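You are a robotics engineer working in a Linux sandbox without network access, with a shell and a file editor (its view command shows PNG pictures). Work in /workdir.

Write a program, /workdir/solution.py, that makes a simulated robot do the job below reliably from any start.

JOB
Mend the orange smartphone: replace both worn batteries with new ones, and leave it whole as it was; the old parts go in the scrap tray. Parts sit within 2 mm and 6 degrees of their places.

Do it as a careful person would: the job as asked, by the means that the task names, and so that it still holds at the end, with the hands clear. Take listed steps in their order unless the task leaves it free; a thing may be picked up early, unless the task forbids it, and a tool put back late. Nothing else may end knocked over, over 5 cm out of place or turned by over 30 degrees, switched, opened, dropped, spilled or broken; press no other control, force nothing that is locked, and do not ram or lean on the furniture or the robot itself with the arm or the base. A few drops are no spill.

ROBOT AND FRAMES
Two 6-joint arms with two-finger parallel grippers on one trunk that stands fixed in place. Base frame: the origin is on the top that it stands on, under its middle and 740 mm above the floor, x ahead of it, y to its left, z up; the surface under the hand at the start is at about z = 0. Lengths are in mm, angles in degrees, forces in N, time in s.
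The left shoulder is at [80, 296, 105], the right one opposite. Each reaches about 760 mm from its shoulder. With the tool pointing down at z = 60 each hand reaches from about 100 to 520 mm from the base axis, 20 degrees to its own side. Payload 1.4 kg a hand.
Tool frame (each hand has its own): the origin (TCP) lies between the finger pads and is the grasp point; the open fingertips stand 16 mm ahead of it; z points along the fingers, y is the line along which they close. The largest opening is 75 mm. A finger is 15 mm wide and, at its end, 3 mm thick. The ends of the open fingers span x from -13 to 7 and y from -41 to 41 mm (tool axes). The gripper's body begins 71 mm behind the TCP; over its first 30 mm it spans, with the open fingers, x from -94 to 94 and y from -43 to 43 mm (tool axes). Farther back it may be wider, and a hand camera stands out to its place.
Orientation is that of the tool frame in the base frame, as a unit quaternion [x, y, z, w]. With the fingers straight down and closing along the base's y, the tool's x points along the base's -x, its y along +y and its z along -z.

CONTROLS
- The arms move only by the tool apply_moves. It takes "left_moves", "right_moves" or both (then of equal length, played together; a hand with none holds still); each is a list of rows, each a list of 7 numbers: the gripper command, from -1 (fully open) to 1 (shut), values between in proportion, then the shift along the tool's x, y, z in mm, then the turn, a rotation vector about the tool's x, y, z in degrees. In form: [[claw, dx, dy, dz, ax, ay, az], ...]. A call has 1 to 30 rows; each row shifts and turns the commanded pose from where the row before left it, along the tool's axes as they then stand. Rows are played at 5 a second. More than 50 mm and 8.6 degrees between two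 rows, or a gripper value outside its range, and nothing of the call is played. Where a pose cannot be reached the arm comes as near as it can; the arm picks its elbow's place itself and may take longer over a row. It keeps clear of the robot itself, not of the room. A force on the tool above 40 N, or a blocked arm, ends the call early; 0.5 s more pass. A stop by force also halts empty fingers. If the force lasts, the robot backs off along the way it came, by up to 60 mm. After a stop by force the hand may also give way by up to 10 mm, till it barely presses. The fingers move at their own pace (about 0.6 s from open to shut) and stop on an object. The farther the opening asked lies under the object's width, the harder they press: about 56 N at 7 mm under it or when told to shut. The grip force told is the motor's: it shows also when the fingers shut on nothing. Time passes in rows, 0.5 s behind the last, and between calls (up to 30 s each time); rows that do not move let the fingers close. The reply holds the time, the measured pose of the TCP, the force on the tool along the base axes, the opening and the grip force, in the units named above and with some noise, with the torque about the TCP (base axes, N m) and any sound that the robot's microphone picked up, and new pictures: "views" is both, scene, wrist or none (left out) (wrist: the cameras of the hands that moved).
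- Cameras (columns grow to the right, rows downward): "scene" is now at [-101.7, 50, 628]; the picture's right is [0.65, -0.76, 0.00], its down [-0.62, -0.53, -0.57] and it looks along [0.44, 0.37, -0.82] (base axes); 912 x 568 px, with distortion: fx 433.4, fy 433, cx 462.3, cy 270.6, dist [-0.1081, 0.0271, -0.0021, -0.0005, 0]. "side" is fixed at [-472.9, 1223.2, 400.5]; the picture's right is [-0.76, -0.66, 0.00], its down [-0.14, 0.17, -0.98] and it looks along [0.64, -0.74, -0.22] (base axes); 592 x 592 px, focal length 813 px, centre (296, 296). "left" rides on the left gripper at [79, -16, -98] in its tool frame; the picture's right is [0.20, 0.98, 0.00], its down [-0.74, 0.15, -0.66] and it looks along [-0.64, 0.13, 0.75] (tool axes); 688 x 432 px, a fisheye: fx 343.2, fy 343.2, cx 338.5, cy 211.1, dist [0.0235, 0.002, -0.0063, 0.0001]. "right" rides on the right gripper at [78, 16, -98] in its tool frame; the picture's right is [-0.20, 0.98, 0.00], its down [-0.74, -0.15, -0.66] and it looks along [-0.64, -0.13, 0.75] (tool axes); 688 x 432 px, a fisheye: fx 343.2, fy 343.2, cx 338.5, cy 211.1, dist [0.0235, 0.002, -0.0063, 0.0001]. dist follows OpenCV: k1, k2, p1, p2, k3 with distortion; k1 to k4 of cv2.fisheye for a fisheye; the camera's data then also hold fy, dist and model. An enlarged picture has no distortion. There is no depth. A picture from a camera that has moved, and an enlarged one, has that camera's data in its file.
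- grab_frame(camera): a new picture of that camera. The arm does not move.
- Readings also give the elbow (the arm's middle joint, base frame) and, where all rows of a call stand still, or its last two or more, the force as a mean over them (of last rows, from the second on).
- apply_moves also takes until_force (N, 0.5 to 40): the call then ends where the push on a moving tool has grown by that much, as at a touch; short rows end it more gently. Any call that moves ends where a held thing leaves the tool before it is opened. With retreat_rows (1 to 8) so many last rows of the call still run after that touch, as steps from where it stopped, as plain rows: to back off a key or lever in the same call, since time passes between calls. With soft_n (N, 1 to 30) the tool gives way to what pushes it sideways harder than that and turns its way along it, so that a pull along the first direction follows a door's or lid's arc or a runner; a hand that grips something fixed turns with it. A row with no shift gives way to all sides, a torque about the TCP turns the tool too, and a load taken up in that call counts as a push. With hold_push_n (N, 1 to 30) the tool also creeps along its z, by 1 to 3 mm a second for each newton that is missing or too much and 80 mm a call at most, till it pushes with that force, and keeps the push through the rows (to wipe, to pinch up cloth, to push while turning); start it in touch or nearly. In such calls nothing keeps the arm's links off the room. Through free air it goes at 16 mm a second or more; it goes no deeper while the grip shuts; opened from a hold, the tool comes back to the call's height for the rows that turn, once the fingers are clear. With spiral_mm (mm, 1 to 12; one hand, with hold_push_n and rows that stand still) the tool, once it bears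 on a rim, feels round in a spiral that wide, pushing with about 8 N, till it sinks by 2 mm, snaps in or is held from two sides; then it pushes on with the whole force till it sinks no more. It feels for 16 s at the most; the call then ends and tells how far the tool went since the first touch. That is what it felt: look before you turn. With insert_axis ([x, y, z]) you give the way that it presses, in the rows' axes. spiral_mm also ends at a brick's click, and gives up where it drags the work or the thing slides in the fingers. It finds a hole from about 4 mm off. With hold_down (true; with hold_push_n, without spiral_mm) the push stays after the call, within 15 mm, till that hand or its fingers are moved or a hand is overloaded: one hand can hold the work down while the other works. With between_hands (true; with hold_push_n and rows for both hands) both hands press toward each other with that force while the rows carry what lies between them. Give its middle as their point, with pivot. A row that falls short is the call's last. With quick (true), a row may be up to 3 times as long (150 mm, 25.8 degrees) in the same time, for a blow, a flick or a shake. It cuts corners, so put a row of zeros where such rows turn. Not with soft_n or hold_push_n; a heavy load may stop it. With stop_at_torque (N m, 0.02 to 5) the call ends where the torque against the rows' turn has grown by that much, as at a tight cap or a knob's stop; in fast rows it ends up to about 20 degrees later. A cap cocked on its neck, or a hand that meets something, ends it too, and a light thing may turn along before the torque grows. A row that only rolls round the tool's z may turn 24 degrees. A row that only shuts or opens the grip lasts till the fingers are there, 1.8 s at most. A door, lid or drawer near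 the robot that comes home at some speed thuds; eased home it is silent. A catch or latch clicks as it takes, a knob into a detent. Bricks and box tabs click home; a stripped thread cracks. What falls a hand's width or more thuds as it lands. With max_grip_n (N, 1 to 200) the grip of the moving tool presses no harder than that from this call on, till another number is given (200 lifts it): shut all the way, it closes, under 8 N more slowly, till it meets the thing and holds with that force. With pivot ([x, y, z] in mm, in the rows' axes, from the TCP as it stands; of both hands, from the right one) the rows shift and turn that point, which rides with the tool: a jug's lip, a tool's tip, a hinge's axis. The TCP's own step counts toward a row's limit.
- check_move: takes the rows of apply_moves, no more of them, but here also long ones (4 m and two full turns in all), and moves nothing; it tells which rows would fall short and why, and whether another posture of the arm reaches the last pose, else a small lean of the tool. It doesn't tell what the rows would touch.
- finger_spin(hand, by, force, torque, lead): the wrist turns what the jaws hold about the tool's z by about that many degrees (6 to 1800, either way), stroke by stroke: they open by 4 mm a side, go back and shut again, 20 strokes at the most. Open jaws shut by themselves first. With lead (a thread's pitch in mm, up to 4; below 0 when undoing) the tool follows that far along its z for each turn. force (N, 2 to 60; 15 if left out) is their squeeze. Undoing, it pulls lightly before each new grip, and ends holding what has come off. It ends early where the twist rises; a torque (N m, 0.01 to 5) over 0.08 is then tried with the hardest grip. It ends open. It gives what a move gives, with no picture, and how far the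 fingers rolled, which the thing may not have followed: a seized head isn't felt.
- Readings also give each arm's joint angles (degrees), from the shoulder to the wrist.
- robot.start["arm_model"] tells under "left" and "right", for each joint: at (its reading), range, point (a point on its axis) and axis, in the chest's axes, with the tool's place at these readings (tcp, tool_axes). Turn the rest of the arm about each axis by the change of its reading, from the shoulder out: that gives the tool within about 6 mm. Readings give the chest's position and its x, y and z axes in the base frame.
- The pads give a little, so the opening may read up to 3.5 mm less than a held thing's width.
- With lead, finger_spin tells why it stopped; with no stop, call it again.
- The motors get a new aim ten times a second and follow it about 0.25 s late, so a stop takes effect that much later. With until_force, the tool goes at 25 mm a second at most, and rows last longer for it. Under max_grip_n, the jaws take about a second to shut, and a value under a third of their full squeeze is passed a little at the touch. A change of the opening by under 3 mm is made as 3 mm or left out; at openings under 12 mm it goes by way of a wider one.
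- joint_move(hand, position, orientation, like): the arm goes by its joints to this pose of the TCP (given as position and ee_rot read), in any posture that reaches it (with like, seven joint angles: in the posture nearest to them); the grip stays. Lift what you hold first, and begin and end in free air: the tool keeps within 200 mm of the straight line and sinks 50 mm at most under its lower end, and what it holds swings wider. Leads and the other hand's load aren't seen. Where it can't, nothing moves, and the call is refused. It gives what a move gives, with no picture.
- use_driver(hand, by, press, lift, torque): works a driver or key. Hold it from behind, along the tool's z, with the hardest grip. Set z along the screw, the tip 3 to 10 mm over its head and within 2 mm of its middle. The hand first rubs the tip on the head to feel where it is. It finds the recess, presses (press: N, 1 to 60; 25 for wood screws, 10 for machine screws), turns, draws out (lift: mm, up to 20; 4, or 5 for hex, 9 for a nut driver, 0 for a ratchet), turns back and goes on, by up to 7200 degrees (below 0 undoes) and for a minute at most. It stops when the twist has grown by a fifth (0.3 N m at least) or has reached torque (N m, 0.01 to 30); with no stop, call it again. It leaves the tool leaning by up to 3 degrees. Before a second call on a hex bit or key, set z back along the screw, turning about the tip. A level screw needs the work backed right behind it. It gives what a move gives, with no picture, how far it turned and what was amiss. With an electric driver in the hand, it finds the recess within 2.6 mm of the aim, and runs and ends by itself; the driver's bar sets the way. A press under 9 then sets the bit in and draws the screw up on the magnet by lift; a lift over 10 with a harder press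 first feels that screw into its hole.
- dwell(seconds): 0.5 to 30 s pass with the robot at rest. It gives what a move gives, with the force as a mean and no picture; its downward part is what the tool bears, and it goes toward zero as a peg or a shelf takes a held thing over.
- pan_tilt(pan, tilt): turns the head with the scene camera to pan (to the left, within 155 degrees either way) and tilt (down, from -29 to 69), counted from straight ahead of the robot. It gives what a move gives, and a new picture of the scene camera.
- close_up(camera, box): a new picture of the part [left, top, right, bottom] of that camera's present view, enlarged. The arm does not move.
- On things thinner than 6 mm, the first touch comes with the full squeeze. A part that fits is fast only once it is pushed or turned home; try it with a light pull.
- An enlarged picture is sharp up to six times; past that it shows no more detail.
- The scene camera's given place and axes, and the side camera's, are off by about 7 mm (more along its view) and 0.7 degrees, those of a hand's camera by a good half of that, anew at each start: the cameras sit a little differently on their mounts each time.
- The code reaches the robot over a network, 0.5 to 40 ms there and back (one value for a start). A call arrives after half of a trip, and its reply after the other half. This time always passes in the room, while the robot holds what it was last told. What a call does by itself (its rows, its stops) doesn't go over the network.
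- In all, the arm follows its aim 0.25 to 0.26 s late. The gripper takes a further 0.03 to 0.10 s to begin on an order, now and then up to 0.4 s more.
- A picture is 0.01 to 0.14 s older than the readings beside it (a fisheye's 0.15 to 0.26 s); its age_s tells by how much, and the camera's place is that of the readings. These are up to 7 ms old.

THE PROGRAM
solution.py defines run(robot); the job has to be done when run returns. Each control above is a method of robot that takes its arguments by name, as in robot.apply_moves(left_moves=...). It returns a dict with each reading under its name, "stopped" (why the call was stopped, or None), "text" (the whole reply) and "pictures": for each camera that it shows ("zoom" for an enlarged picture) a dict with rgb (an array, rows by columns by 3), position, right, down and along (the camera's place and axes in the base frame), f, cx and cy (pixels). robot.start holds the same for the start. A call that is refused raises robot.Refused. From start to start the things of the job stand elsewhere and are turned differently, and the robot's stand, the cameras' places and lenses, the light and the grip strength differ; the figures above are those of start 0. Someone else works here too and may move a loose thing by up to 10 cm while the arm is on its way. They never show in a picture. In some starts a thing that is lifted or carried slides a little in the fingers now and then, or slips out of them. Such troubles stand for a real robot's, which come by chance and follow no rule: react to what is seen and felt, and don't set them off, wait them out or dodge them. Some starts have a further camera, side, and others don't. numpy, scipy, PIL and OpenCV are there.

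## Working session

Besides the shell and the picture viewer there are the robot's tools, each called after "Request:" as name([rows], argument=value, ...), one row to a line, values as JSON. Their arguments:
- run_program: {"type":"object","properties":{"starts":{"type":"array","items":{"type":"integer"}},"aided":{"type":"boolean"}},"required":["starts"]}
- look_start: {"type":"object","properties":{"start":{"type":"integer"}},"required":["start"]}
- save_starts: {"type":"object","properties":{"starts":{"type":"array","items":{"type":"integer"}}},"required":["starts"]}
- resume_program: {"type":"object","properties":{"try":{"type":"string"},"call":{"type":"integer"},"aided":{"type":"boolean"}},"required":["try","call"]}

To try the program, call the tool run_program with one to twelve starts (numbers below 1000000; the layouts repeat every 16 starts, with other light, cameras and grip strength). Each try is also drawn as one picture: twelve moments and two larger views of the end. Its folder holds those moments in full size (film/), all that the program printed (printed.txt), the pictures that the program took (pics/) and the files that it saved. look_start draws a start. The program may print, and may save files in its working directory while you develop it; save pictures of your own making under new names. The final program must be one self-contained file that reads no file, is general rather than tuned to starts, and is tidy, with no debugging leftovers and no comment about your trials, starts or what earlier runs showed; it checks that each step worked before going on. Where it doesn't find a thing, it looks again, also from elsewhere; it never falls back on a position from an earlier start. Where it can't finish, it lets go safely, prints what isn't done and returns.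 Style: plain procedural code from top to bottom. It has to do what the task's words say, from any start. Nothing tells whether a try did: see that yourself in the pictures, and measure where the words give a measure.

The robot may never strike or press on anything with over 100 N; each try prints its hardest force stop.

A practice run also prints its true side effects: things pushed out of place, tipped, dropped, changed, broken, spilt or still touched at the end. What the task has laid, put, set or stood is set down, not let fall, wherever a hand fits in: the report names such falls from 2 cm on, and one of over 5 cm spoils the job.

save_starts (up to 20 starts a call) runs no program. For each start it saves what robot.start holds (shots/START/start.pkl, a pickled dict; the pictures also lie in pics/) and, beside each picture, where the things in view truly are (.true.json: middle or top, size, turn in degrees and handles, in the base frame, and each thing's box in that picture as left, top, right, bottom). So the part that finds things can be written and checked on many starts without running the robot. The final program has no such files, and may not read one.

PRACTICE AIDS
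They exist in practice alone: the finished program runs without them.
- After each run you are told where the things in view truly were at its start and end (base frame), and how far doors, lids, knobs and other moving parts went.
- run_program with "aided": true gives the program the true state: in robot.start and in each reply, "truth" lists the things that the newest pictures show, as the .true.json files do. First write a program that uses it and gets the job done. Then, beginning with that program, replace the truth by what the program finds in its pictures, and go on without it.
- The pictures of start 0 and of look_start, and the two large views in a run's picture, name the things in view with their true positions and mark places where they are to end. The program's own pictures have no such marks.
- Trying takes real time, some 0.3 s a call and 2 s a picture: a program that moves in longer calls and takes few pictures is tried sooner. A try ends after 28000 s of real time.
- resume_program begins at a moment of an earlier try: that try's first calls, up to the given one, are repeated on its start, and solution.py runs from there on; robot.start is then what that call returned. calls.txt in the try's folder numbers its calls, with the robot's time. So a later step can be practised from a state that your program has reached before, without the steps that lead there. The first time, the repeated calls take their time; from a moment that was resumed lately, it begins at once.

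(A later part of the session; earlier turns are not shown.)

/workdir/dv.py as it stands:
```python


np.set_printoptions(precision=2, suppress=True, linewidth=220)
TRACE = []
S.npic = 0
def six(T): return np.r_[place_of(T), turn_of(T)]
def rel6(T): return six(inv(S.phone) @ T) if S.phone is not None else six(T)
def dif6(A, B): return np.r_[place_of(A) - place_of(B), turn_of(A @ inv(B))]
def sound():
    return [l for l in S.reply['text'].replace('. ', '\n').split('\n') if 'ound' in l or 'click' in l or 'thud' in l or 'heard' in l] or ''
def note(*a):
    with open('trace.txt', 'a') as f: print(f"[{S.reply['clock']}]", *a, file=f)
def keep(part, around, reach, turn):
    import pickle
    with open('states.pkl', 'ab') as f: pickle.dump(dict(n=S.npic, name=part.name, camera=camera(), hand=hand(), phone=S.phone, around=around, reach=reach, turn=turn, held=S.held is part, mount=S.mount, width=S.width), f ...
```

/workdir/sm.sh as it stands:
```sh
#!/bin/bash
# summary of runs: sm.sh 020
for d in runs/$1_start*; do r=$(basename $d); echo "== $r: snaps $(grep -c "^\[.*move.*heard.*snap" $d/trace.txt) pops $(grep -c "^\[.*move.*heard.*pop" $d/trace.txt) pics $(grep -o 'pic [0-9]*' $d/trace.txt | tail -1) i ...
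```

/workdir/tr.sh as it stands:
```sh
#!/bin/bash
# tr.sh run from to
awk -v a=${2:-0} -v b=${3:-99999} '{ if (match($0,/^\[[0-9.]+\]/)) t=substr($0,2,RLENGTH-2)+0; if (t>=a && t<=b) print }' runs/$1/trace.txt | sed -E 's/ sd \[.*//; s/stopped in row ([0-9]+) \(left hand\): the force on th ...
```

Request:
run_program(starts=[1,2,4,5,6,7,8,9])

```text
start 1: the program ran to its end; ended at 581 s after 472 calls; force stops 0; side effects: none; picture: runs/020_start1/film.png
truly, at the start (base frame, mm): blue battery middle [433.0, 562.0, 14.0], turned -81.0 degrees; blue battery middle [354.0, 549.0, 14.0], turned -81.0 degrees; phone cover middle [369.0, 398.0, 29.0], turned -90.0 degrees; scrap tray top [399.0, 213.0, 4.0], turned -90.0 degrees; black work mat middle [404.0, -138.0, 2.0], turned -90.0 degrees; power bank cover middle [454.0, -138.0, 10.0], turned -90.0 degrees; power bank case middle [362.0, -138.0, 10.0], turned -90.0 degrees; green parts mat middle [394.0, 555.0, 5.0], turned -81.0 degrees; power bank leaflet middle [633.0, -138.0, 133.0], turned -90.0 degrees; charger board middle [365.0, 42.0, 14.0], turned -90.0 degrees; charge display middle [439.0, 42.0, 14.0], turned -90.0 degrees; small parts mat middle [399.0, 42.0, 5.0], turned -90.0 degrees
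truly, at the end (base frame, mm): blue battery middle [369.0, 405.0, 26.0], turned -90.0 degrees; blue battery middle [369.0, 372.0, 26.0], turned -90.0 degrees; phone cover middle [369.0, 398.0, 29.0], turned -90.0 degrees; worn battery middle [425.0, 212.0, 8.0], turned 179.0 degrees; worn battery middle [372.0, 220.0, 8.0], turned 178.0 degrees; scrap tray top [399.0, 213.0, 4.0], turned -90.0 degrees; black work mat middle [404.0, -138.0, 2.0], turned -90.0 degrees; power bank cover middle [454.0, -138.0, 10.0], turned -90.0 degrees; green parts mat middle [394.0, 555.0, 5.0], turned -81.0 degrees; scrap tray middle [399.0, 213.0, 11.0], turned -90.0 degrees; power bank case middle [362.0, -138.0, 10.0], turned -90.0 degrees; orange phone leaflet middle [645.0, 419.0, 133.0], turned -91.0 degrees; power bank leaflet middle [633.0, -138.0, 133.0], turned -90.0 degrees; charger board middle [365.0, 42.0, 14.0], turned -90.0 degrees; charge display middle [439.0, 42.0, 14.0], turned -90.0 degrees; small parts mat middle [399.0, 42.0, 5.0], turned -90.0 degrees

start 2: the program ran to its end; ended at 672 s after 506 calls; force stops 0; side effects: none; picture: runs/020_start2/film.png
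truly, at the start (base frame, mm): blue battery middle [250.0, 515.0, 14.0], turned -119.0 degrees; blue battery middle [179.0, 553.0, 14.0], turned -119.0 degrees; phone cover middle [319.0, 348.0, 29.0], turned -90.0 degrees; scrap tray top [349.0, 163.0, 4.0], turned -90.0 degrees; power bank cover middle [404.0, -188.0, 10.0], turned -90.0 degrees; black work mat middle [354.0, -188.0, 2.0], turned -90.0 degrees; scrap tray middle [349.0, 163.0, 11.0], turned -90.0 degrees; power bank case middle [312.0, -188.0, 10.0], turned -90.0 degrees; orange phone leaflet middle [570.0, 381.0, 133.0], turned -90.0 degrees; power bank leaflet middle [583.0, -188.0, 133.0], turned -90.0 degrees; charge display middle [389.0, -8.0, 14.0], turned -90.0 degrees; small parts mat middle [349.0, -8.0, 5.0], turned -90.0 degrees; charger board middle [315.0, -8.0, 14.0], turned -90.0 degrees; green parts mat middle [214.0, 534.0, 5.0], turned -119.0 degrees
truly, at the end (base frame, mm): blue battery middle [319.0, 355.0, 26.0], turned -90.0 degrees; blue battery middle [319.0, 322.0, 26.0], turned -90.0 degrees; phone cover middle [319.0, 348.0, 29.0], turned -90.0 degrees; worn battery middle [370.0, 162.0, 8.0], turned 180.0 degrees; worn battery middle [322.0, 163.0, 8.0], turned 180.0 degrees; scrap tray top [349.0, 163.0, 4.0], turned -90.0 degrees; power bank cover middle [404.0, -188.0, 10.0], turned -90.0 degrees; black work mat middle [354.0, -188.0, 2.0], turned -90.0 degrees; power bank case middle [312.0, -188.0, 10.0], turned -90.0 degrees; scrap tray middle [349.0, 163.0, 11.0], turned -90.0 degrees; power bank leaflet middle [583.0, -188.0, 133.0], turned -90.0 degrees; green parts mat middle [214.0, 534.0, 5.0], turned -119.0 degrees; orange phone leaflet middle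 [570.0, 381.0, 133.0], turned -90.0 degrees; charge display middle [389.0, -8.0, 14.0], turned -90.0 degrees; small parts mat middle [349.0, -8.0, 5.0], turned -90.0 degrees; charger board middle [315.0, -8.0, 14.0], turned -90.0 degrees

start 4: the program ran to its end; ended at 1398 s after 948 calls; force stops 1, the hardest at 40 N; side effects: none; picture: runs/020_start4/film.png
truly, at the start (base frame, mm): blue battery middle [205.0, 605.0, 14.0], turned -68.0 degrees; blue battery middle [131.0, 575.0, 14.0], turned -68.0 degrees; phone cover middle [269.0, 398.0, 29.0], turned -90.0 degrees; scrap tray top [299.0, 213.0, 4.0], turned -90.0 degrees; green parts mat middle [168.0, 590.0, 5.0], turned -68.0 degrees; power bank cover middle [354.0, -138.0, 10.0], turned -90.0 degrees; power bank leaflet middle [533.0, -138.0, 133.0], turned -90.0 degrees; black work mat middle [304.0, -138.0, 2.0], turned -90.0 degrees; power bank case middle [262.0, -138.0, 10.0], turned -90.0 degrees; charge display middle [339.0, 42.0, 14.0], turned -90.0 degrees; small parts mat middle [299.0, 42.0, 5.0], turned -90.0 degrees; charger board middle [265.0, 42.0, 14.0], turned -90.0 degrees; orange phone leaflet middle [524.0, 422.0, 133.0], turned -84.0 degrees; scrap tray middle [299.0, 213.0, 11.0], turned -90.0 degrees
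truly, at the end (base frame, mm): blue battery middle [269.0, 405.0, 26.0], turned -90.0 degrees; blue battery middle [269.0, 371.0, 26.0], turned -90.0 degrees; charging board middle [269.0, 345.0, 25.0], turned -90.0 degrees; speaker module middle [269.0, 351.0, 26.0], turned -90.0 degrees; phone cover middle [265.0, 408.0, 33.0], turned -91.0 degrees; worn battery middle [323.0, 212.0, 8.0], turned 180.0 degrees; worn battery middle [272.0, 213.0, 8.0], turned 179.0 degrees; scrap tray top [299.0, 213.0, 4.0], turned -90.0 degrees; power bank cover middle [354.0, -138.0, 10.0], turned -90.0 degrees; power bank leaflet middle [533.0, -138.0, 133.0], turned -90.0 degrees; scrap tray middle [299.0, 213.0, 11.0], turned -90.0 degrees; black work mat middle [304.0, -138.0, 2.0], turned -90.0 degrees; power bank case middle [262.0, -138.0, 10.0], turned -90.0 degrees; green parts mat middle [168.0, 590.0, 5.0], turned -68.0 degrees; orange phone leaflet middle [524.0, 422.0, 133.0], turned -84.0 degrees; charge display middle [339.0, 42.0, 14.0], turned -90.0 degrees
Stopped: the cover is not home. Not done: insert the cover

start 5: the program ran to its end; ended at 516 s after 396 calls; force stops 0; side effects: none; picture: runs/020_start5/film.png
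truly, at the start (base frame, mm): blue battery middle [305.0, 540.0, 14.0], turned -114.0 degrees; blue battery middle [232.0, 573.0, 14.0], turned -114.0 degrees; phone cover middle [319.0, 348.0, 29.0], turned -90.0 degrees; scrap tray top [349.0, 163.0, 4.0], turned -90.0 degrees; orange phone leaflet middle [553.0, 287.0, 133.0], turned -91.0 degrees; power bank cover middle [404.0, -188.0, 10.0], turned -90.0 degrees; black work mat middle [354.0, -188.0, 2.0], turned -90.0 degrees; scrap tray middle [349.0, 163.0, 11.0], turned -90.0 degrees; power bank case middle [312.0, -188.0, 10.0], turned -90.0 degrees; power bank leaflet middle [583.0, -188.0, 133.0], turned -90.0 degrees; charge display middle [389.0, -8.0, 14.0], turned -90.0 degrees; green parts mat middle [268.0, 556.0, 5.0], turned -114.0 degrees; small parts mat middle [349.0, -8.0, 5.0], turned -90.0 degrees; charger board middle [315.0, -8.0, 14.0], turned -90.0 degrees
truly, at the end (base frame, mm): blue battery middle [319.0, 355.0, 26.0], turned -90.0 degrees; blue battery middle [319.0, 322.0, 26.0], turned -90.0 degrees; phone cover middle [319.0, 348.0, 29.0], turned -90.0 degrees; worn battery middle [370.0, 163.0, 8.0], turned 179.0 degrees; worn battery middle [322.0, 170.0, 8.0], turned -179.0 degrees; scrap tray top [349.0, 163.0, 4.0], turned -90.0 degrees; power bank cover middle [404.0, -188.0, 10.0], turned -90.0 degrees; black work mat middle [354.0, -188.0, 2.0], turned -90.0 degrees; power bank case middle [312.0, -188.0, 10.0], turned -90.0 degrees; scrap tray middle [349.0, 163.0, 11.0], turned -90.0 degrees; power bank leaflet middle [583.0, -188.0, 133.0], turned -90.0 degrees; orange phone leaflet middle [553.0, 287.0, 133.0], turned -91.0 degrees; green parts mat middle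 [268.0, 556.0, 5.0], turned -114.0 degrees; charge display middle [389.0, -8.0, 14.0], turned -90.0 degrees; small parts mat middle [349.0, -8.0, 5.0], turned -90.0 degrees; charger board middle [315.0, -8.0, 14.0], turned -90.0 degrees

start 6: the program ran to its end; ended at 566 s after 432 calls; force stops 0; side effects: none; picture: runs/020_start6/film.png
truly, at the start (base frame, mm): blue battery middle [373.0, 546.0, 14.0], turned -101.0 degrees; blue battery middle [294.0, 561.0, 14.0], turned -101.0 degrees; phone cover middle [319.0, 398.0, 29.0], turned -90.0 degrees; scrap tray top [349.0, 213.0, 4.0], turned -90.0 degrees; power bank cover middle [404.0, -138.0, 10.0], turned -90.0 degrees; green parts mat middle [334.0, 553.0, 5.0], turned -101.0 degrees; black work mat middle [354.0, -138.0, 2.0], turned -90.0 degrees; power bank case middle [312.0, -138.0, 10.0], turned -90.0 degrees; power bank leaflet middle [583.0, -138.0, 133.0], turned -90.0 degrees; charge display middle [389.0, 42.0, 14.0], turned -90.0 degrees; small parts mat middle [349.0, 42.0, 5.0], turned -90.0 degrees; charger board middle [315.0, 42.0, 14.0], turned -90.0 degrees
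truly, at the end (base frame, mm): blue battery middle [319.0, 405.0, 26.0], turned -90.0 degrees; blue battery middle [319.0, 372.0, 26.0], turned -90.0 degrees; phone cover middle [319.0, 398.0, 29.0], turned -90.0 degrees; worn battery middle [375.0, 211.0, 8.0], turned 180.0 degrees; worn battery middle [330.0, 216.0, 8.0], turned -177.0 degrees; scrap tray top [349.0, 213.0, 4.0], turned -90.0 degrees; power bank cover middle [404.0, -138.0, 10.0], turned -90.0 degrees; green parts mat middle [334.0, 553.0, 5.0], turned -101.0 degrees; black work mat middle [354.0, -138.0, 2.0], turned -90.0 degrees; scrap tray middle [349.0, 213.0, 11.0], turned -90.0 degrees; power bank case middle [312.0, -138.0, 10.0], turned -90.0 degrees; power bank leaflet middle [583.0, -138.0, 133.0], turned -90.0 degrees; orange phone leaflet middle [595.0, 409.0, 133.0], turned -93.0 degrees; charge display middle [389.0, 42.0, 14.0], turned -90.0 degrees; charger board middle [315.0, 42.0, 14.0], turned -90.0 degrees; small parts mat middle [349.0, 42.0, 5.0], turned -90.0 degrees

start 7: the program ran to its end; ended at 505 s after 386 calls; force stops 0; side effects: none; picture: runs/020_start7/film.png
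truly, at the start (base frame, mm): blue battery middle [303.0, 563.0, 14.0], turned -115.0 degrees; blue battery middle [230.0, 596.0, 14.0], turned -115.0 degrees; phone cover middle [269.0, 348.0, 29.0], turned -90.0 degrees; scrap tray top [299.0, 163.0, 4.0], turned -90.0 degrees; power bank cover middle [354.0, -188.0, 10.0], turned -90.0 degrees; power bank leaflet middle [533.0, -188.0, 133.0], turned -90.0 degrees; orange phone leaflet middle [530.0, 418.0, 133.0], turned -85.0 degrees; black work mat middle [304.0, -188.0, 2.0], turned -90.0 degrees; scrap tray middle [299.0, 163.0, 11.0], turned -90.0 degrees; power bank case middle [262.0, -188.0, 10.0], turned -90.0 degrees; charge display middle [339.0, -8.0, 14.0], turned -90.0 degrees; small parts mat middle [299.0, -8.0, 5.0], turned -90.0 degrees; green parts mat middle [266.0, 579.0, 5.0], turned -115.0 degrees; charger board middle [265.0, -8.0, 14.0], turned -90.0 degrees
truly, at the end (base frame, mm): blue battery middle [269.0, 355.0, 26.0], turned -90.0 degrees; blue battery middle [269.0, 322.0, 26.0], turned -90.0 degrees; phone cover middle [269.0, 348.0, 29.0], turned -90.0 degrees; worn battery middle [325.0, 162.0, 8.0], turned -180.0 degrees; worn battery middle [275.0, 161.0, 8.0], turned -179.0 degrees; scrap tray top [299.0, 163.0, 4.0], turned -90.0 degrees; power bank cover middle [354.0, -188.0, 10.0], turned -90.0 degrees; power bank leaflet middle [533.0, -188.0, 133.0], turned -90.0 degrees; black work mat middle [304.0, -188.0, 2.0], turned -90.0 degrees; scrap tray middle [299.0, 163.0, 11.0], turned -90.0 degrees; power bank case middle [262.0, -188.0, 10.0], turned -90.0 degrees; orange phone leaflet middle [530.0, 418.0, 133.0], turned -85.0 degrees; green parts mat middle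 [266.0, 579.0, 5.0], turned -115.0 degrees; charge display middle [339.0, -8.0, 14.0], turned -90.0 degrees; small parts mat middle [299.0, -8.0, 5.0], turned -90.0 degrees; charger board middle [265.0, -8.0, 14.0], turned -90.0 degrees

start 8: the program ran to its end; ended at 494 s after 390 calls; force stops 0; side effects: none; picture: runs/020_start8/film.png
truly, at the start (base frame, mm): blue battery middle [412.0, 562.0, 14.0], turned -117.0 degrees; blue battery middle [340.0, 599.0, 14.0], turned -117.0 degrees; phone cover middle [369.0, 348.0, 29.0], turned -90.0 degrees; scrap tray top [399.0, 163.0, 4.0], turned -90.0 degrees; black work mat middle [404.0, -188.0, 2.0], turned -90.0 degrees; scrap tray middle [399.0, 163.0, 11.0], turned -90.0 degrees; power bank cover middle [454.0, -188.0, 10.0], turned -90.0 degrees; power bank case middle [362.0, -188.0, 10.0], turned -90.0 degrees; orange phone leaflet middle [634.0, 327.0, 133.0], turned -86.0 degrees; power bank leaflet middle [633.0, -188.0, 133.0], turned -90.0 degrees; green parts mat middle [376.0, 581.0, 5.0], turned -117.0 degrees; charger board middle [365.0, -8.0, 14.0], turned -90.0 degrees; charge display middle [439.0, -8.0, 14.0], turned -90.0 degrees; small parts mat middle [399.0, -8.0, 5.0], turned -90.0 degrees
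truly, at the end (base frame, mm): blue battery middle [369.0, 355.0, 26.0], turned -90.0 degrees; blue battery middle [369.0, 322.0, 26.0], turned -90.0 degrees; phone cover middle [369.0, 348.0, 29.0], turned -90.0 degrees; worn battery middle [418.0, 162.0, 8.0], turned 180.0 degrees; worn battery middle [372.0, 163.0, 8.0], turned 180.0 degrees; scrap tray top [399.0, 163.0, 4.0], turned -90.0 degrees; black work mat middle [404.0, -188.0, 2.0], turned -90.0 degrees; power bank cover middle [454.0, -188.0, 10.0], turned -90.0 degrees; power bank case middle [362.0, -188.0, 10.0], turned -90.0 degrees; scrap tray middle [399.0, 163.0, 11.0], turned -90.0 degrees; orange phone leaflet middle [634.0, 327.0, 133.0], turned -86.0 degrees; power bank leaflet middle [633.0, -188.0, 133.0], turned -90.0 degrees; green parts mat middle [376.0, 581.0, 5.0], turned -117.0 degrees; charger board middle [365.0, -8.0, 14.0], turned -90.0 degrees; charge display middle [439.0, -8.0, 14.0], turned -90.0 degrees; small parts mat middle [399.0, -8.0, 5.0], turned -90.0 degrees

start 9: the program ran to its end; ended at 450 s after 356 calls; force stops 0; side effects: none; picture: runs/020_start9/film.png
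truly, at the start (base frame, mm): blue battery middle [318.0, 516.0, 14.0], turned -90.0 degrees; blue battery middle [238.0, 515.0, 14.0], turned -90.0 degrees; phone cover middle [319.0, 348.0, 29.0], turned -90.0 degrees; scrap tray top [349.0, 163.0, 4.0], turned -90.0 degrees; power bank cover middle [404.0, -188.0, 10.0], turned -90.0 degrees; black work mat middle [354.0, -188.0, 2.0], turned -90.0 degrees; power bank case middle [312.0, -188.0, 10.0], turned -90.0 degrees; scrap tray middle [349.0, 163.0, 11.0], turned -90.0 degrees; orange phone leaflet middle [584.0, 379.0, 133.0], turned -93.0 degrees; power bank leaflet middle [583.0, -188.0, 133.0], turned -90.0 degrees; green parts mat middle [278.0, 515.0, 5.0], turned -90.0 degrees; charge display middle [389.0, -8.0, 14.0], turned -90.0 degrees; small parts mat middle [349.0, -8.0, 5.0], turned -90.0 degrees; charger board middle [315.0, -8.0, 14.0], turned -90.0 degrees
truly, at the end (base frame, mm): blue battery middle [319.0, 355.0, 26.0], turned -90.0 degrees; blue battery middle [319.0, 322.0, 26.0], turned -90.0 degrees; phone cover middle [319.0, 348.0, 29.0], turned -90.0 degrees; worn battery middle [373.0, 163.0, 8.0], turned 180.0 degrees; worn battery middle [330.0, 162.0, 8.0], turned -179.0 degrees; scrap tray top [349.0, 163.0, 4.0], turned -90.0 degrees; power bank cover middle [404.0, -188.0, 10.0], turned -90.0 degrees; black work mat middle [354.0, -188.0, 2.0], turned -90.0 degrees; power bank case middle [312.0, -188.0, 10.0], turned -90.0 degrees; scrap tray middle [349.0, 163.0, 11.0], turned -90.0 degrees; green parts mat middle [278.0, 515.0, 5.0], turned -90.0 degrees; power bank leaflet middle [583.0, -188.0, 133.0], turned -90.0 degrees; orange phone leaflet middle [584.0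, 379.0, 133.0], turned -93.0 degrees; charge display middle [389.0, -8.0, 14.0], turned -90.0 degrees; small parts mat middle [349.0, -8.0, 5.0], turned -90.0 degrees; charger board middle [315.0, -8.0, 14.0], turned -90.0 degrees
```

```bash
cd /workdir; ./sm.sh 020
```

```text
== 020_start1: snaps 4 pops 4 pics pic 124 inserts 13
[527.8] SLIP clock: 527.8
[527.8] SETBACK the cover has slipped out
== 020_start2: snaps 4 pops 4 pics pic 128 inserts 19
[541.6] SETBACK the cover is not home
[613.1] SETBACK the cover is not home
== 020_start4: snaps 3 pops 4 pics pic 236 inserts 46
[417.3] SETBACK the shield is not home
[514.2] SETBACK the shield is not home
[589.2] SETBACK the shield is not home
[656.4] SETBACK the shield is not home
[733.5] SETBACK the shield is not home
[966.5] SETBACK the cover is not home
[1040.1] SETBACK the cover is not home
[1109.4] SETBACK the cover is not home
[1179.7] SETBACK the cover is not home
[1252.1] SETBACK the cover is not home
[1326.3] SETBACK the cover is not home
[1395.9] SETBACK the cover is not home
== 020_start5: snaps 4 pops 4 pics pic 101 inserts 12
== 020_start6: snaps 4 pops 4 pics pic 111 inserts 12
== 020_start7: snaps 4 pops 4 pics pic 97 inserts 12
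== 020_start8: snaps 4 pops 4 pics pic 99 inserts 12
== 020_start9: snaps 4 pops 4 pics pic 88 inserts 12
```

```bash
cd /workdir && ./tr.sh 020_start4 365 418 | grep -v "^[a-z]" | sed -E 's/ F \[[^]]*\]//' | cut -c1-170
```

```text
[366.6] move 8 {uf8} w 47.7 hand [0.5 26.44 32.12 0.09 0.29 0.11] err [0.46 -1.41 0.87 -0.19 -0.06 -0.01] 
[367.6] plate pic 67 0.43 jump [0.54 -1.02 0.27 -0.01 -0.01 -0.32]
[367.6] part shield pic 67 prior agreed 1.0 [1.14 24.61 37.74 -0.18 -0.12 -0.37] in hand [-0.05 -0.82 5.35 -0.27 -0.4 -0.16]
[367.6] steer 0 [1.14 -2.4 1.16 -0.18 -0.12 -0.37]
[369.4] move 6 {uf8} w 47.7 hand [-0.31 27.1 30.78 0.4 0.44 0.11] err [-0.33 -0.74 -0.47 0.14 0.04 -0.05] 
[370.4] plate pic 68 0.44 jump [0.09 -0.17 -0.16 0.05 -0.01 0.04]
[370.4] part shield pic 68 prior agreed 1.0 [-0.23 26.08 35.96 0.17 0. -0.02] in hand [-0.05 -0.81 5.34 -0.27 -0.43 -0.17]
[370.4] steer 1 [-0.23 -0.9 -0.63 0.17 0. -0.02]
[372.4] move 7 {uf8} w 47.7 hand [-0.22 27.81 26.73 0.37 0.34 0.15] err [-0.14 0.29 2.46 0.09 -0.08 -0.02] 
[373.5] plate pic 69 0.43 jump [-0.11 -0.46 0.18 -0.1 0.03 -0.]
[373.5] part shield pic 69 prior agreed 1.0 [-0.33 26.51 32.15 -0.02 -0.07 -0.02] in hand [-0.05 -0.82 5.35 -0.29 -0.44 -0.17]
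[373.5] MISS shield [-0.33 -0.49 1.55 -0.02 -0.07 -0.02]
[378.0] move 30 {uf18} TOUCH@20 w 47.7 hand [-0.02 26.51 23.91 0.11 -0.28 -0.01] err [0.28 -0.85 41.1 -0.17 -0.64 -0.16] 
[382.7] move 30 {uf25} TOUCH@21 w 47.7 hand [0.15 26.29 23.91 0.04 -0.52 0.16] err [0.17 -0.22 44. -0.08 -0.24 0.16] 
[388.9] move 30 {uf32} TOUCH@28 w 47.7 hand [-0. 26.3 23.62 -0.29 -0.68 0.16] err [-0.16 0.01 43.7 -0.33 -0.16 0.] 
[390.1] move 1 {'max_grip_n': 22} w 55.5 hand [4.26 27.8 23.82 0.13 -1.73 0.16] err [4.29 1.41 0.21 0.4 -1.05 0.01] 
[391.6] move 5 {} w 55.5 hand [-1.15 22.93 29.93 -1.17 -0.28 0.33] err [-5.51 -4.76 -7.9 -1.28 1.48 0.14] 
[392.6] plate pic 70 0.45 jump [0.01 0.92 -0.11 -0.04 -0.08 0.16]
[392.6] part shield pic 70 prior agreed 1.0 [0.45 26.61 32.13 0.21 -0.09 -0.01] in hand [1.65 2.48 2.35 1.34 0.19 -0.34]
[392.6] MISS shield [0.45 -0.39 1.53 0.21 -0.09 -0.01]
[394.2] move 1 {'max_grip_n': 22} w 47.4 hand [-0.53 25.01 31.32 -1.05 -0.52 0.32] err [0.67 0.92 1.5 0.08 -0.25 0.] 
[396.1] move 7 {uf8} w 47.4 hand [-0.88 27.33 37.3 0.48 0.21 -0.01] err [-0.88 0.35 0.7 0.48 0.2 -0.01] 
[397.2] plate pic 71 0.44 jump [-0.2 0.02 -0.22 0.04 0.07 -0.12]
[397.2] steer 0 [-0.98 0.34 0.38 0.52 0.28 -0.13]
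[402.3] move 30 {uf18} TOUCH@23 w 47.4 hand [-0.68 26.55 28.58 0.52 -0.04 -0.29] err [0.29 -0.8 35.6 -0. -0.32 -0.16] 
[407.7] move 30 {uf25} TOUCH@25 w 47.7 hand [-0.8 26.33 24.38 0.12 -0.28 0.04] err [-0.13 -0.21 39.8 -0.41 -0.24 0.33] 
[414.0] move 30 {uf32} TOUCH@29 w 47.7 hand [-0.97 26.28 24.59 -0.04 -0.77 -0.12] err [-0.17 -0.05 44.2 -0.17 -0.49 -0.16] 
[415.4] move 4 {} w 47.7 hand [-3.14 24.34 30.49 -0.77 -0.05 -0.04] err [-2.2 -1.9 -8.1 -0.72 0.74 0.08] 
[416.3] move 1 {'max_grip_n': 22} w 55.5 hand [-3.24 24.73 30.39 -0.77 -0.05 0.04] err [-0.1 0.4 -0.1 -0. -0. 0.08] 
[417.3] plate pic 72 0.47 jump [0.37 -0.02 -0.05 0.03 -0.05 -0.05]
[417.3] part shield pic 72 prior agreed 1.0 [-2.05 27.17 33.1 0.12 -0.09 0.89] in hand [0.73 2.41 2.79 0.86 -0. 0.9]
[417.3] MISS shield [-2.05 0.17 2.5 0.12 -0.09 0.89]
[417.3] SETBACK the shield is not home
```

```bash
cd /workdir && ./tr.sh 020_start2 490 542 | grep -v "^[a-z]" | sed -E 's/ F \[[^]]*\]//' | cut -c1-170
```

```text
[490.2] plate pic 99 0.38 jump [-0.01 0.08 -0.21 -0.01 0.1 -0.06]
[490.2] part cover pic 99 prior agreed 0.98 [0.32 0.02 41.03 0.09 -0.4 0.12] in hand [0.05 10.54 5.9 0.14 -0.09 -0.12]
[490.2] steer 0 [0.38 0.02 1.01 0.09 -0.4 0.12]
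[492.2] move 7 {uf8} w 57.7 hand [0.33 -10.45 28.74 -0.15 0.09 0.08] err [0.24 0.08 1.61 -0. -0. -0.04] 
[493.2] plate pic 100 0.55 jump [0.08 -0.07 0.55 0.14 0.12 0.03]
[493.2] part cover pic 100 prior agreed 0.98 [0.56 -0.01 35.1 0.2 0.11 -0.01] in hand [0.05 10.52 5.95 0.37 -0.11 -0.12]
[493.2] MISS cover [0.56 -0.01 1.1 0.2 0.11 -0.01]
[497.5] move 30 {uf18} TOUCH@18 w 57.7 hand [-0.14 -12.27 28.3 -0.8 -0.77 -0.29] err [-0.74 -1.69 43.11 -0.67 -0.95 -0.39] 
[502.9] move 30 {uf25} TOUCH@24 w 57.7 hand [-0.26 -11.92 25.51 -0.96 -0.77 -0.12] err [-0.1 0.36 41.2 -0.16 0.01 0.16] 
[509.3] move 30 {uf32} TOUCH@29 w 57.7 hand [0.1 -12.43 24.81 -1.04 -0.53 -0.04] err [0.33 -0.52 43.3 -0.07 0.25 0.08] 
[510.2] move 1 {'max_grip_n': 22} w 69.7 hand [0.84 -10.96 23.49 -0.23 -0.51 0.44] err [0.81 1.43 -1.31 0.81 -0.02 0.48] 
[511.7] move 5 {} w 69.7 hand [-1.61 -11.89 32.39 -0.66 0.53 0.44] err [-2.5 -0.81 -5.1 -0.38 1.06 -0.] 
[512.7] plate pic 101 0.68 jump [-0.01 1.09 -0.44 -0.31 -0.07 0.31]
[512.7] part cover pic 101 prior agreed 0.99 [0.01 -0.24 34.86 0.17 -0.07 0.28] in hand [1.5 10.57 3.2 1.14 -0.53 -0.47]
[512.7] MISS cover [0.01 -0.24 0.86 0.17 -0.07 0.28]
[514.4] move 1 {'max_grip_n': 22} w 57.4 hand [-0.68 -9.81 32.65 -0.81 0.29 0.91] err [0.75 1.04 0.8 0.16 -0.17 0.16] 
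[516.7] move 9 {uf8} w 57.4 hand [1.25 -2.3 40.55 -0.1 -0.13 -0.31] err [1.14 -2.36 0.55 -0.11 -0.13 -0.31] 
[517.7] plate pic 102 0.38 jump [0.47 -1.17 0.37 0.09 0.07 -0.25]
[517.7] steer 0 [1.78 -3.45 0.91 -0.02 -0.05 -0.56]
[519.5] move 6 {uf8} w 57.4 hand [0.58 0.97 40.61 0.21 -0.14 -0.07] err [0.63 0.94 0.61 0.21 -0.15 -0.07] 
[520.5] plate pic 103 0.25 jump [0.53 -0.6 -0.51 -0. 0.06 -0.04]
[520.5] steer 1 [1.15 0.4 0.11 0.21 -0.08 -0.11]
[525.3] move 30 {uf18} TOUCH@21 w 57.4 hand [-0.8 -1.34 34.71 -0.26 -0.73 -0.5] err [-2.03 -1.64 38.61 -0.5 -0.63 -0.4] 
[532.0] move 30 {uf25} TOUCH@30 w 57.7 hand [0.16 -2.51 23.83 -0.98 -1.48 -0.9] err [0.89 -1.21 33.12 -0.75 -0.71 -0.4] 
[538.3] move 30 {uf32} TOUCH@29 w 57.7 hand [0.11 -2.69 22.87 -1.91 -3.12 -0.88] err [-0.06 -0.18 43.04 -1.03 -1.58 0.02] 
[539.7] move 4 {} w 57.7 hand [-2.13 -4.01 28.76 -2.34 -2.07 -0.88] err [-2.3 -1.2 -8.11 -0.36 1.07 -0.03] 
[540.6] move 1 {'max_grip_n': 22} w 69.7 hand [-1.91 -3.78 29.06 -2.26 -2.15 -0.88] err [0.22 0.22 0.3 0.08 -0.08 0.] 
[541.6] plate pic 104 0.33 jump [-0.82 0.92 -0.25 -0.29 -0.03 0.35]
[541.6] part cover pic 104 prior agreed 0.97 [-3.86 8.83 37.59 -4.15 -4.72 0.03] in hand [-0.85 11.32 9.3 -1.68 -2.45 0.54]
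[541.6] MISS cover [-3.86 8.83 3.59 -4.15 -4.72 0.03]
[541.6] SETBACK the cover is not home
```

```bash
cd /workdir && cat mk.sh && wc -l p1.py p2.py dv.py p3.py && cat p2.py
```

```text
#!/bin/bash
cat "$@" > solution.py
  282 p1.py
  176 p2.py
   15 dv.py
  404 p3.py
  877 total


# ---------------------------------------------------------------- the arm

# The hand's frame lies between the fingertips, z up, x along the closing line; the camera looks along its y.
TIP = pose((0.75, 0, 16), np.array([180, -180, 0]) / np.sqrt(2))
NEAR_VIEW, WIDE_VIEW = [180, 0, 500, 320], [128, 0, 560, 432]
CARRY, MOST_ROLL = 48, 114
S = SimpleNamespace(offset=np.zeros(3), slant=np.eye(3), opening=75, held=None, phone=None, heard=[])


class Setback(Exception):
    """A step did not work."""


def remember(reply):
    """Takes in a reply's readings and sounds, and notices when the held part is gone."""
    S.read = pose(reply['left_position'], Rotation.from_quat(reply['left_ee_rot']).as_rotvec(degrees=True)) @ TIP
    S.width = reply['left_gripper_width']
    S.reply = reply
    S.heard += [sound for line in reply['text'].splitlines() if line.startswith('heard') for sound in ('snap', 'pop') if sound in line]
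    if S.held and S.width < S.held.size[0] - 6:
        note('SLIP', reply['text'], rel6(hand()))  # DEV
        part, S.held = S.held, None
        part.at = hand() @ S.grip
        part.at[2, 3] = 34 if over_phone(part.at) else part.size[2] + 3
        raise Setback(f'the {part.name} has slipped out')


def polar(place):
    """Distance and direction of a place from the arm's upright axis."""
    x, y = place[:2] - S.axis
    return np.hypot(x, y), np.degrees(np.arctan2(y, x))


def from_polar(radius, direction, height):
    return np.r_[S.axis + apply(level((0, 0, 0), direction), (radius, 0, 0))[:2], height]


def over_phone(T):
    return S.phone is not None and (abs(place_of(inv(S.phone) @ T)[:2]) < (45, 85)).all()


def slant_at(T):
    """The error of the read orientation, which turns with the arm."""
    swing = level((0, 0, 0), polar(place_of(T))[1])[:3, :3]
    return swing @ S.slant @ swing.T


def hand():
    """Where the hand truly is: the reading, put right by what the camera last showed."""
    T = pose(place_of(S.read) + S.offset)
    T[:3, :3] = slant_at(S.read) @ S.read[:3, :3]
    return T


def as_read(T):
    read = pose(place_of(T) - S.offset)
    read[:3, :3] = slant_at(read).T @ T[:3, :3]
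    return read


def correct_hand(T):
    swing = level((0, 0, 0), polar(place_of(S.read))[1])[:3, :3]
    S.offset = place_of(T) - place_of(S.read)
    S.slant = swing.T @ T[:3, :3] @ S.read[:3, :3].T @ swing


def shifted(T, by):
    return pose(by) @ T


def follow(path, **options):
    """Plays one row for each hand pose of the path, and tells why it was stopped, if it was."""
    tools = [S.read @ inv(TIP)] + [as_read(T) @ inv(TIP) for T in path]
    steps = [inv(a) @ b for a, b in zip(tools, tools[1:])]
    rows = [[float(v) for v in (1 - S.opening / 37.5, *place_of(step), *turn_of(step))] for step in steps]
    for first in range(0, len(rows), 30):
        remember(S.robot.apply_moves(left_moves=rows[first:first + 30], **options))
        note('move', len(rows), options, S.reply['stopped'], 'F', S.reply['left_wrist_force'], 'w', S.width, 'hand', rel6(hand()), 'err', dif6(hand(), path[-1]), sound())  # DEV
        if S.reply['stopped']:
            break
    return S.reply['stopped']


def set_fingers(opening):
    S.opening = min(opening, 75)
    follow([hand()], max_grip_n=22)


def line(start, goal, stride):
    turn = turn_of(inv(start) @ goal)
    shift = place_of(goal) - place_of(start)
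    count = int(max(norm(shift) / stride, norm(turn) / 6)) + 1
    return [shifted(start, shift * i / count) @ pose(turn=turn * i / count) for i in range(1, count + 1)]


def move_up(by, stride, **options):
    return follow(line(hand(), shifted(hand(), (0, 0, by)), stride), **options)


def rise(height=CARRY):
    for _ in range(3):
        if hand()[2, 3] < height - 4:
            move_up(height - hand()[2, 3], 8)


def hop(goal, straight):
    """Comes down on a goal afresh and always by the same way, since the joints stick in small moves."""
    start = hand()
    aside = (place_of(start) - place_of(goal)) * [1, 1, 0]
    if norm(aside) < 1.5:
        goal = shifted(goal, 0.35 * aside)
    above = shifted(goal, (0, 0, straight))
    clear = shifted(start, (0, 0, max(above[2, 3] + 4 - start[2, 3], 0)))
    top = shifted(above, apply(level((0, 0, 8), polar(place_of(goal))[1]), (0, -3, 0)))
    way = line(start, clear, 5) + line(clear, top, 5) + line(top, above, 4.6) + line(above, shifted(goal, (0, 0, -2)), 4.6)
    follow(way + [goal], until_force=8)


def within_reach(T):
    """Leans a hand pose outward where the wrist could not bend far enough to point straight down."""
    radius, direction = polar(place_of(T))
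    for lean in np.arange(0, 40, 1.0):
        wrist = np.array([radius - 18, T[2, 3] - 105]) + 256 * np.array([-np.sin(np.radians(lean)), np.cos(np.radians(lean))])
        span = norm(wrist)
        bend = np.arccos(np.clip((span ** 2 + 252 ** 2 - 264 ** 2) / (2 * span * 252), -1, 1))
        if np.degrees(np.arctan2(wrist[1], wrist[0]) - bend) - lean < 5:
            break
    leaning = pose(turn=apply(level((0, 0, 0), direction), (0, -lean, 0))) @ T
    leaning[:3, 3] = T[:3, 3]
    return leaning


def roll_of(T):
    """The angle of the last wrist joint for a hand pose."""
    return wrap(yaw_of(T) + 90 - polar(place_of(T))[1])


def swing(goal):
    """Moves the hand on an arc about the arm's axis, so that it stays within its reach and its roll."""
    start = hand()
    a, b = (np.array([*polar(place_of(T)), T[2, 3], roll_of(T)]) for T in (start, goal))
    count = int(max(abs(b - a) / [25, min(1400 / max(a[0], b[0]), 6), 25, 12])) + 1
    corners = [start]
    for i in range(1, count):
        radius, direction, height, roll = a + (b - a) * i / count
        corners.append(within_reach(level(from_polar(radius, direction, height), roll + direction - 90)))
    corners.append(goal)
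    if follow([T for here, there in zip(corners, corners[1:]) for T in line(here, there, 40)]):
        raise Setback('the arm was stopped on its way')


def look(box=NEAR_VIEW):
    """Takes a picture with the hand's camera, once the arm has come to rest."""
    remember(S.robot.dwell(seconds=0.5))
    S.pic = soften(S.robot.close_up(camera='left', box=box)['pictures']['zoom'])
    S.npic += 1  # DEV


def camera():
    return hand() @ S.mount


def see_plate():
    """Puts the hand's pose right from the clamp plate in the last picture."""
    best, most = None, 0.18
    for along in (0, -7, 7):
        guess = shifted(hand(), (0, along, 0))
        shift, agreed = fit(S.pic, inv(S.mount), inv(guess) @ S.phone, plate_edges, (2, 2, 2, 0.4, 0.4, 0.4), (20, 8, 4))
        if agreed > most:
            best, most = guess @ inv(shift), agreed + 0.02
    note('plate pic', S.npic, round(most, 2), 'jump', None if best is None else dif6(best, hand()))  # DEV
    if best is not None:
        correct_hand(best)
    return best is not None
```

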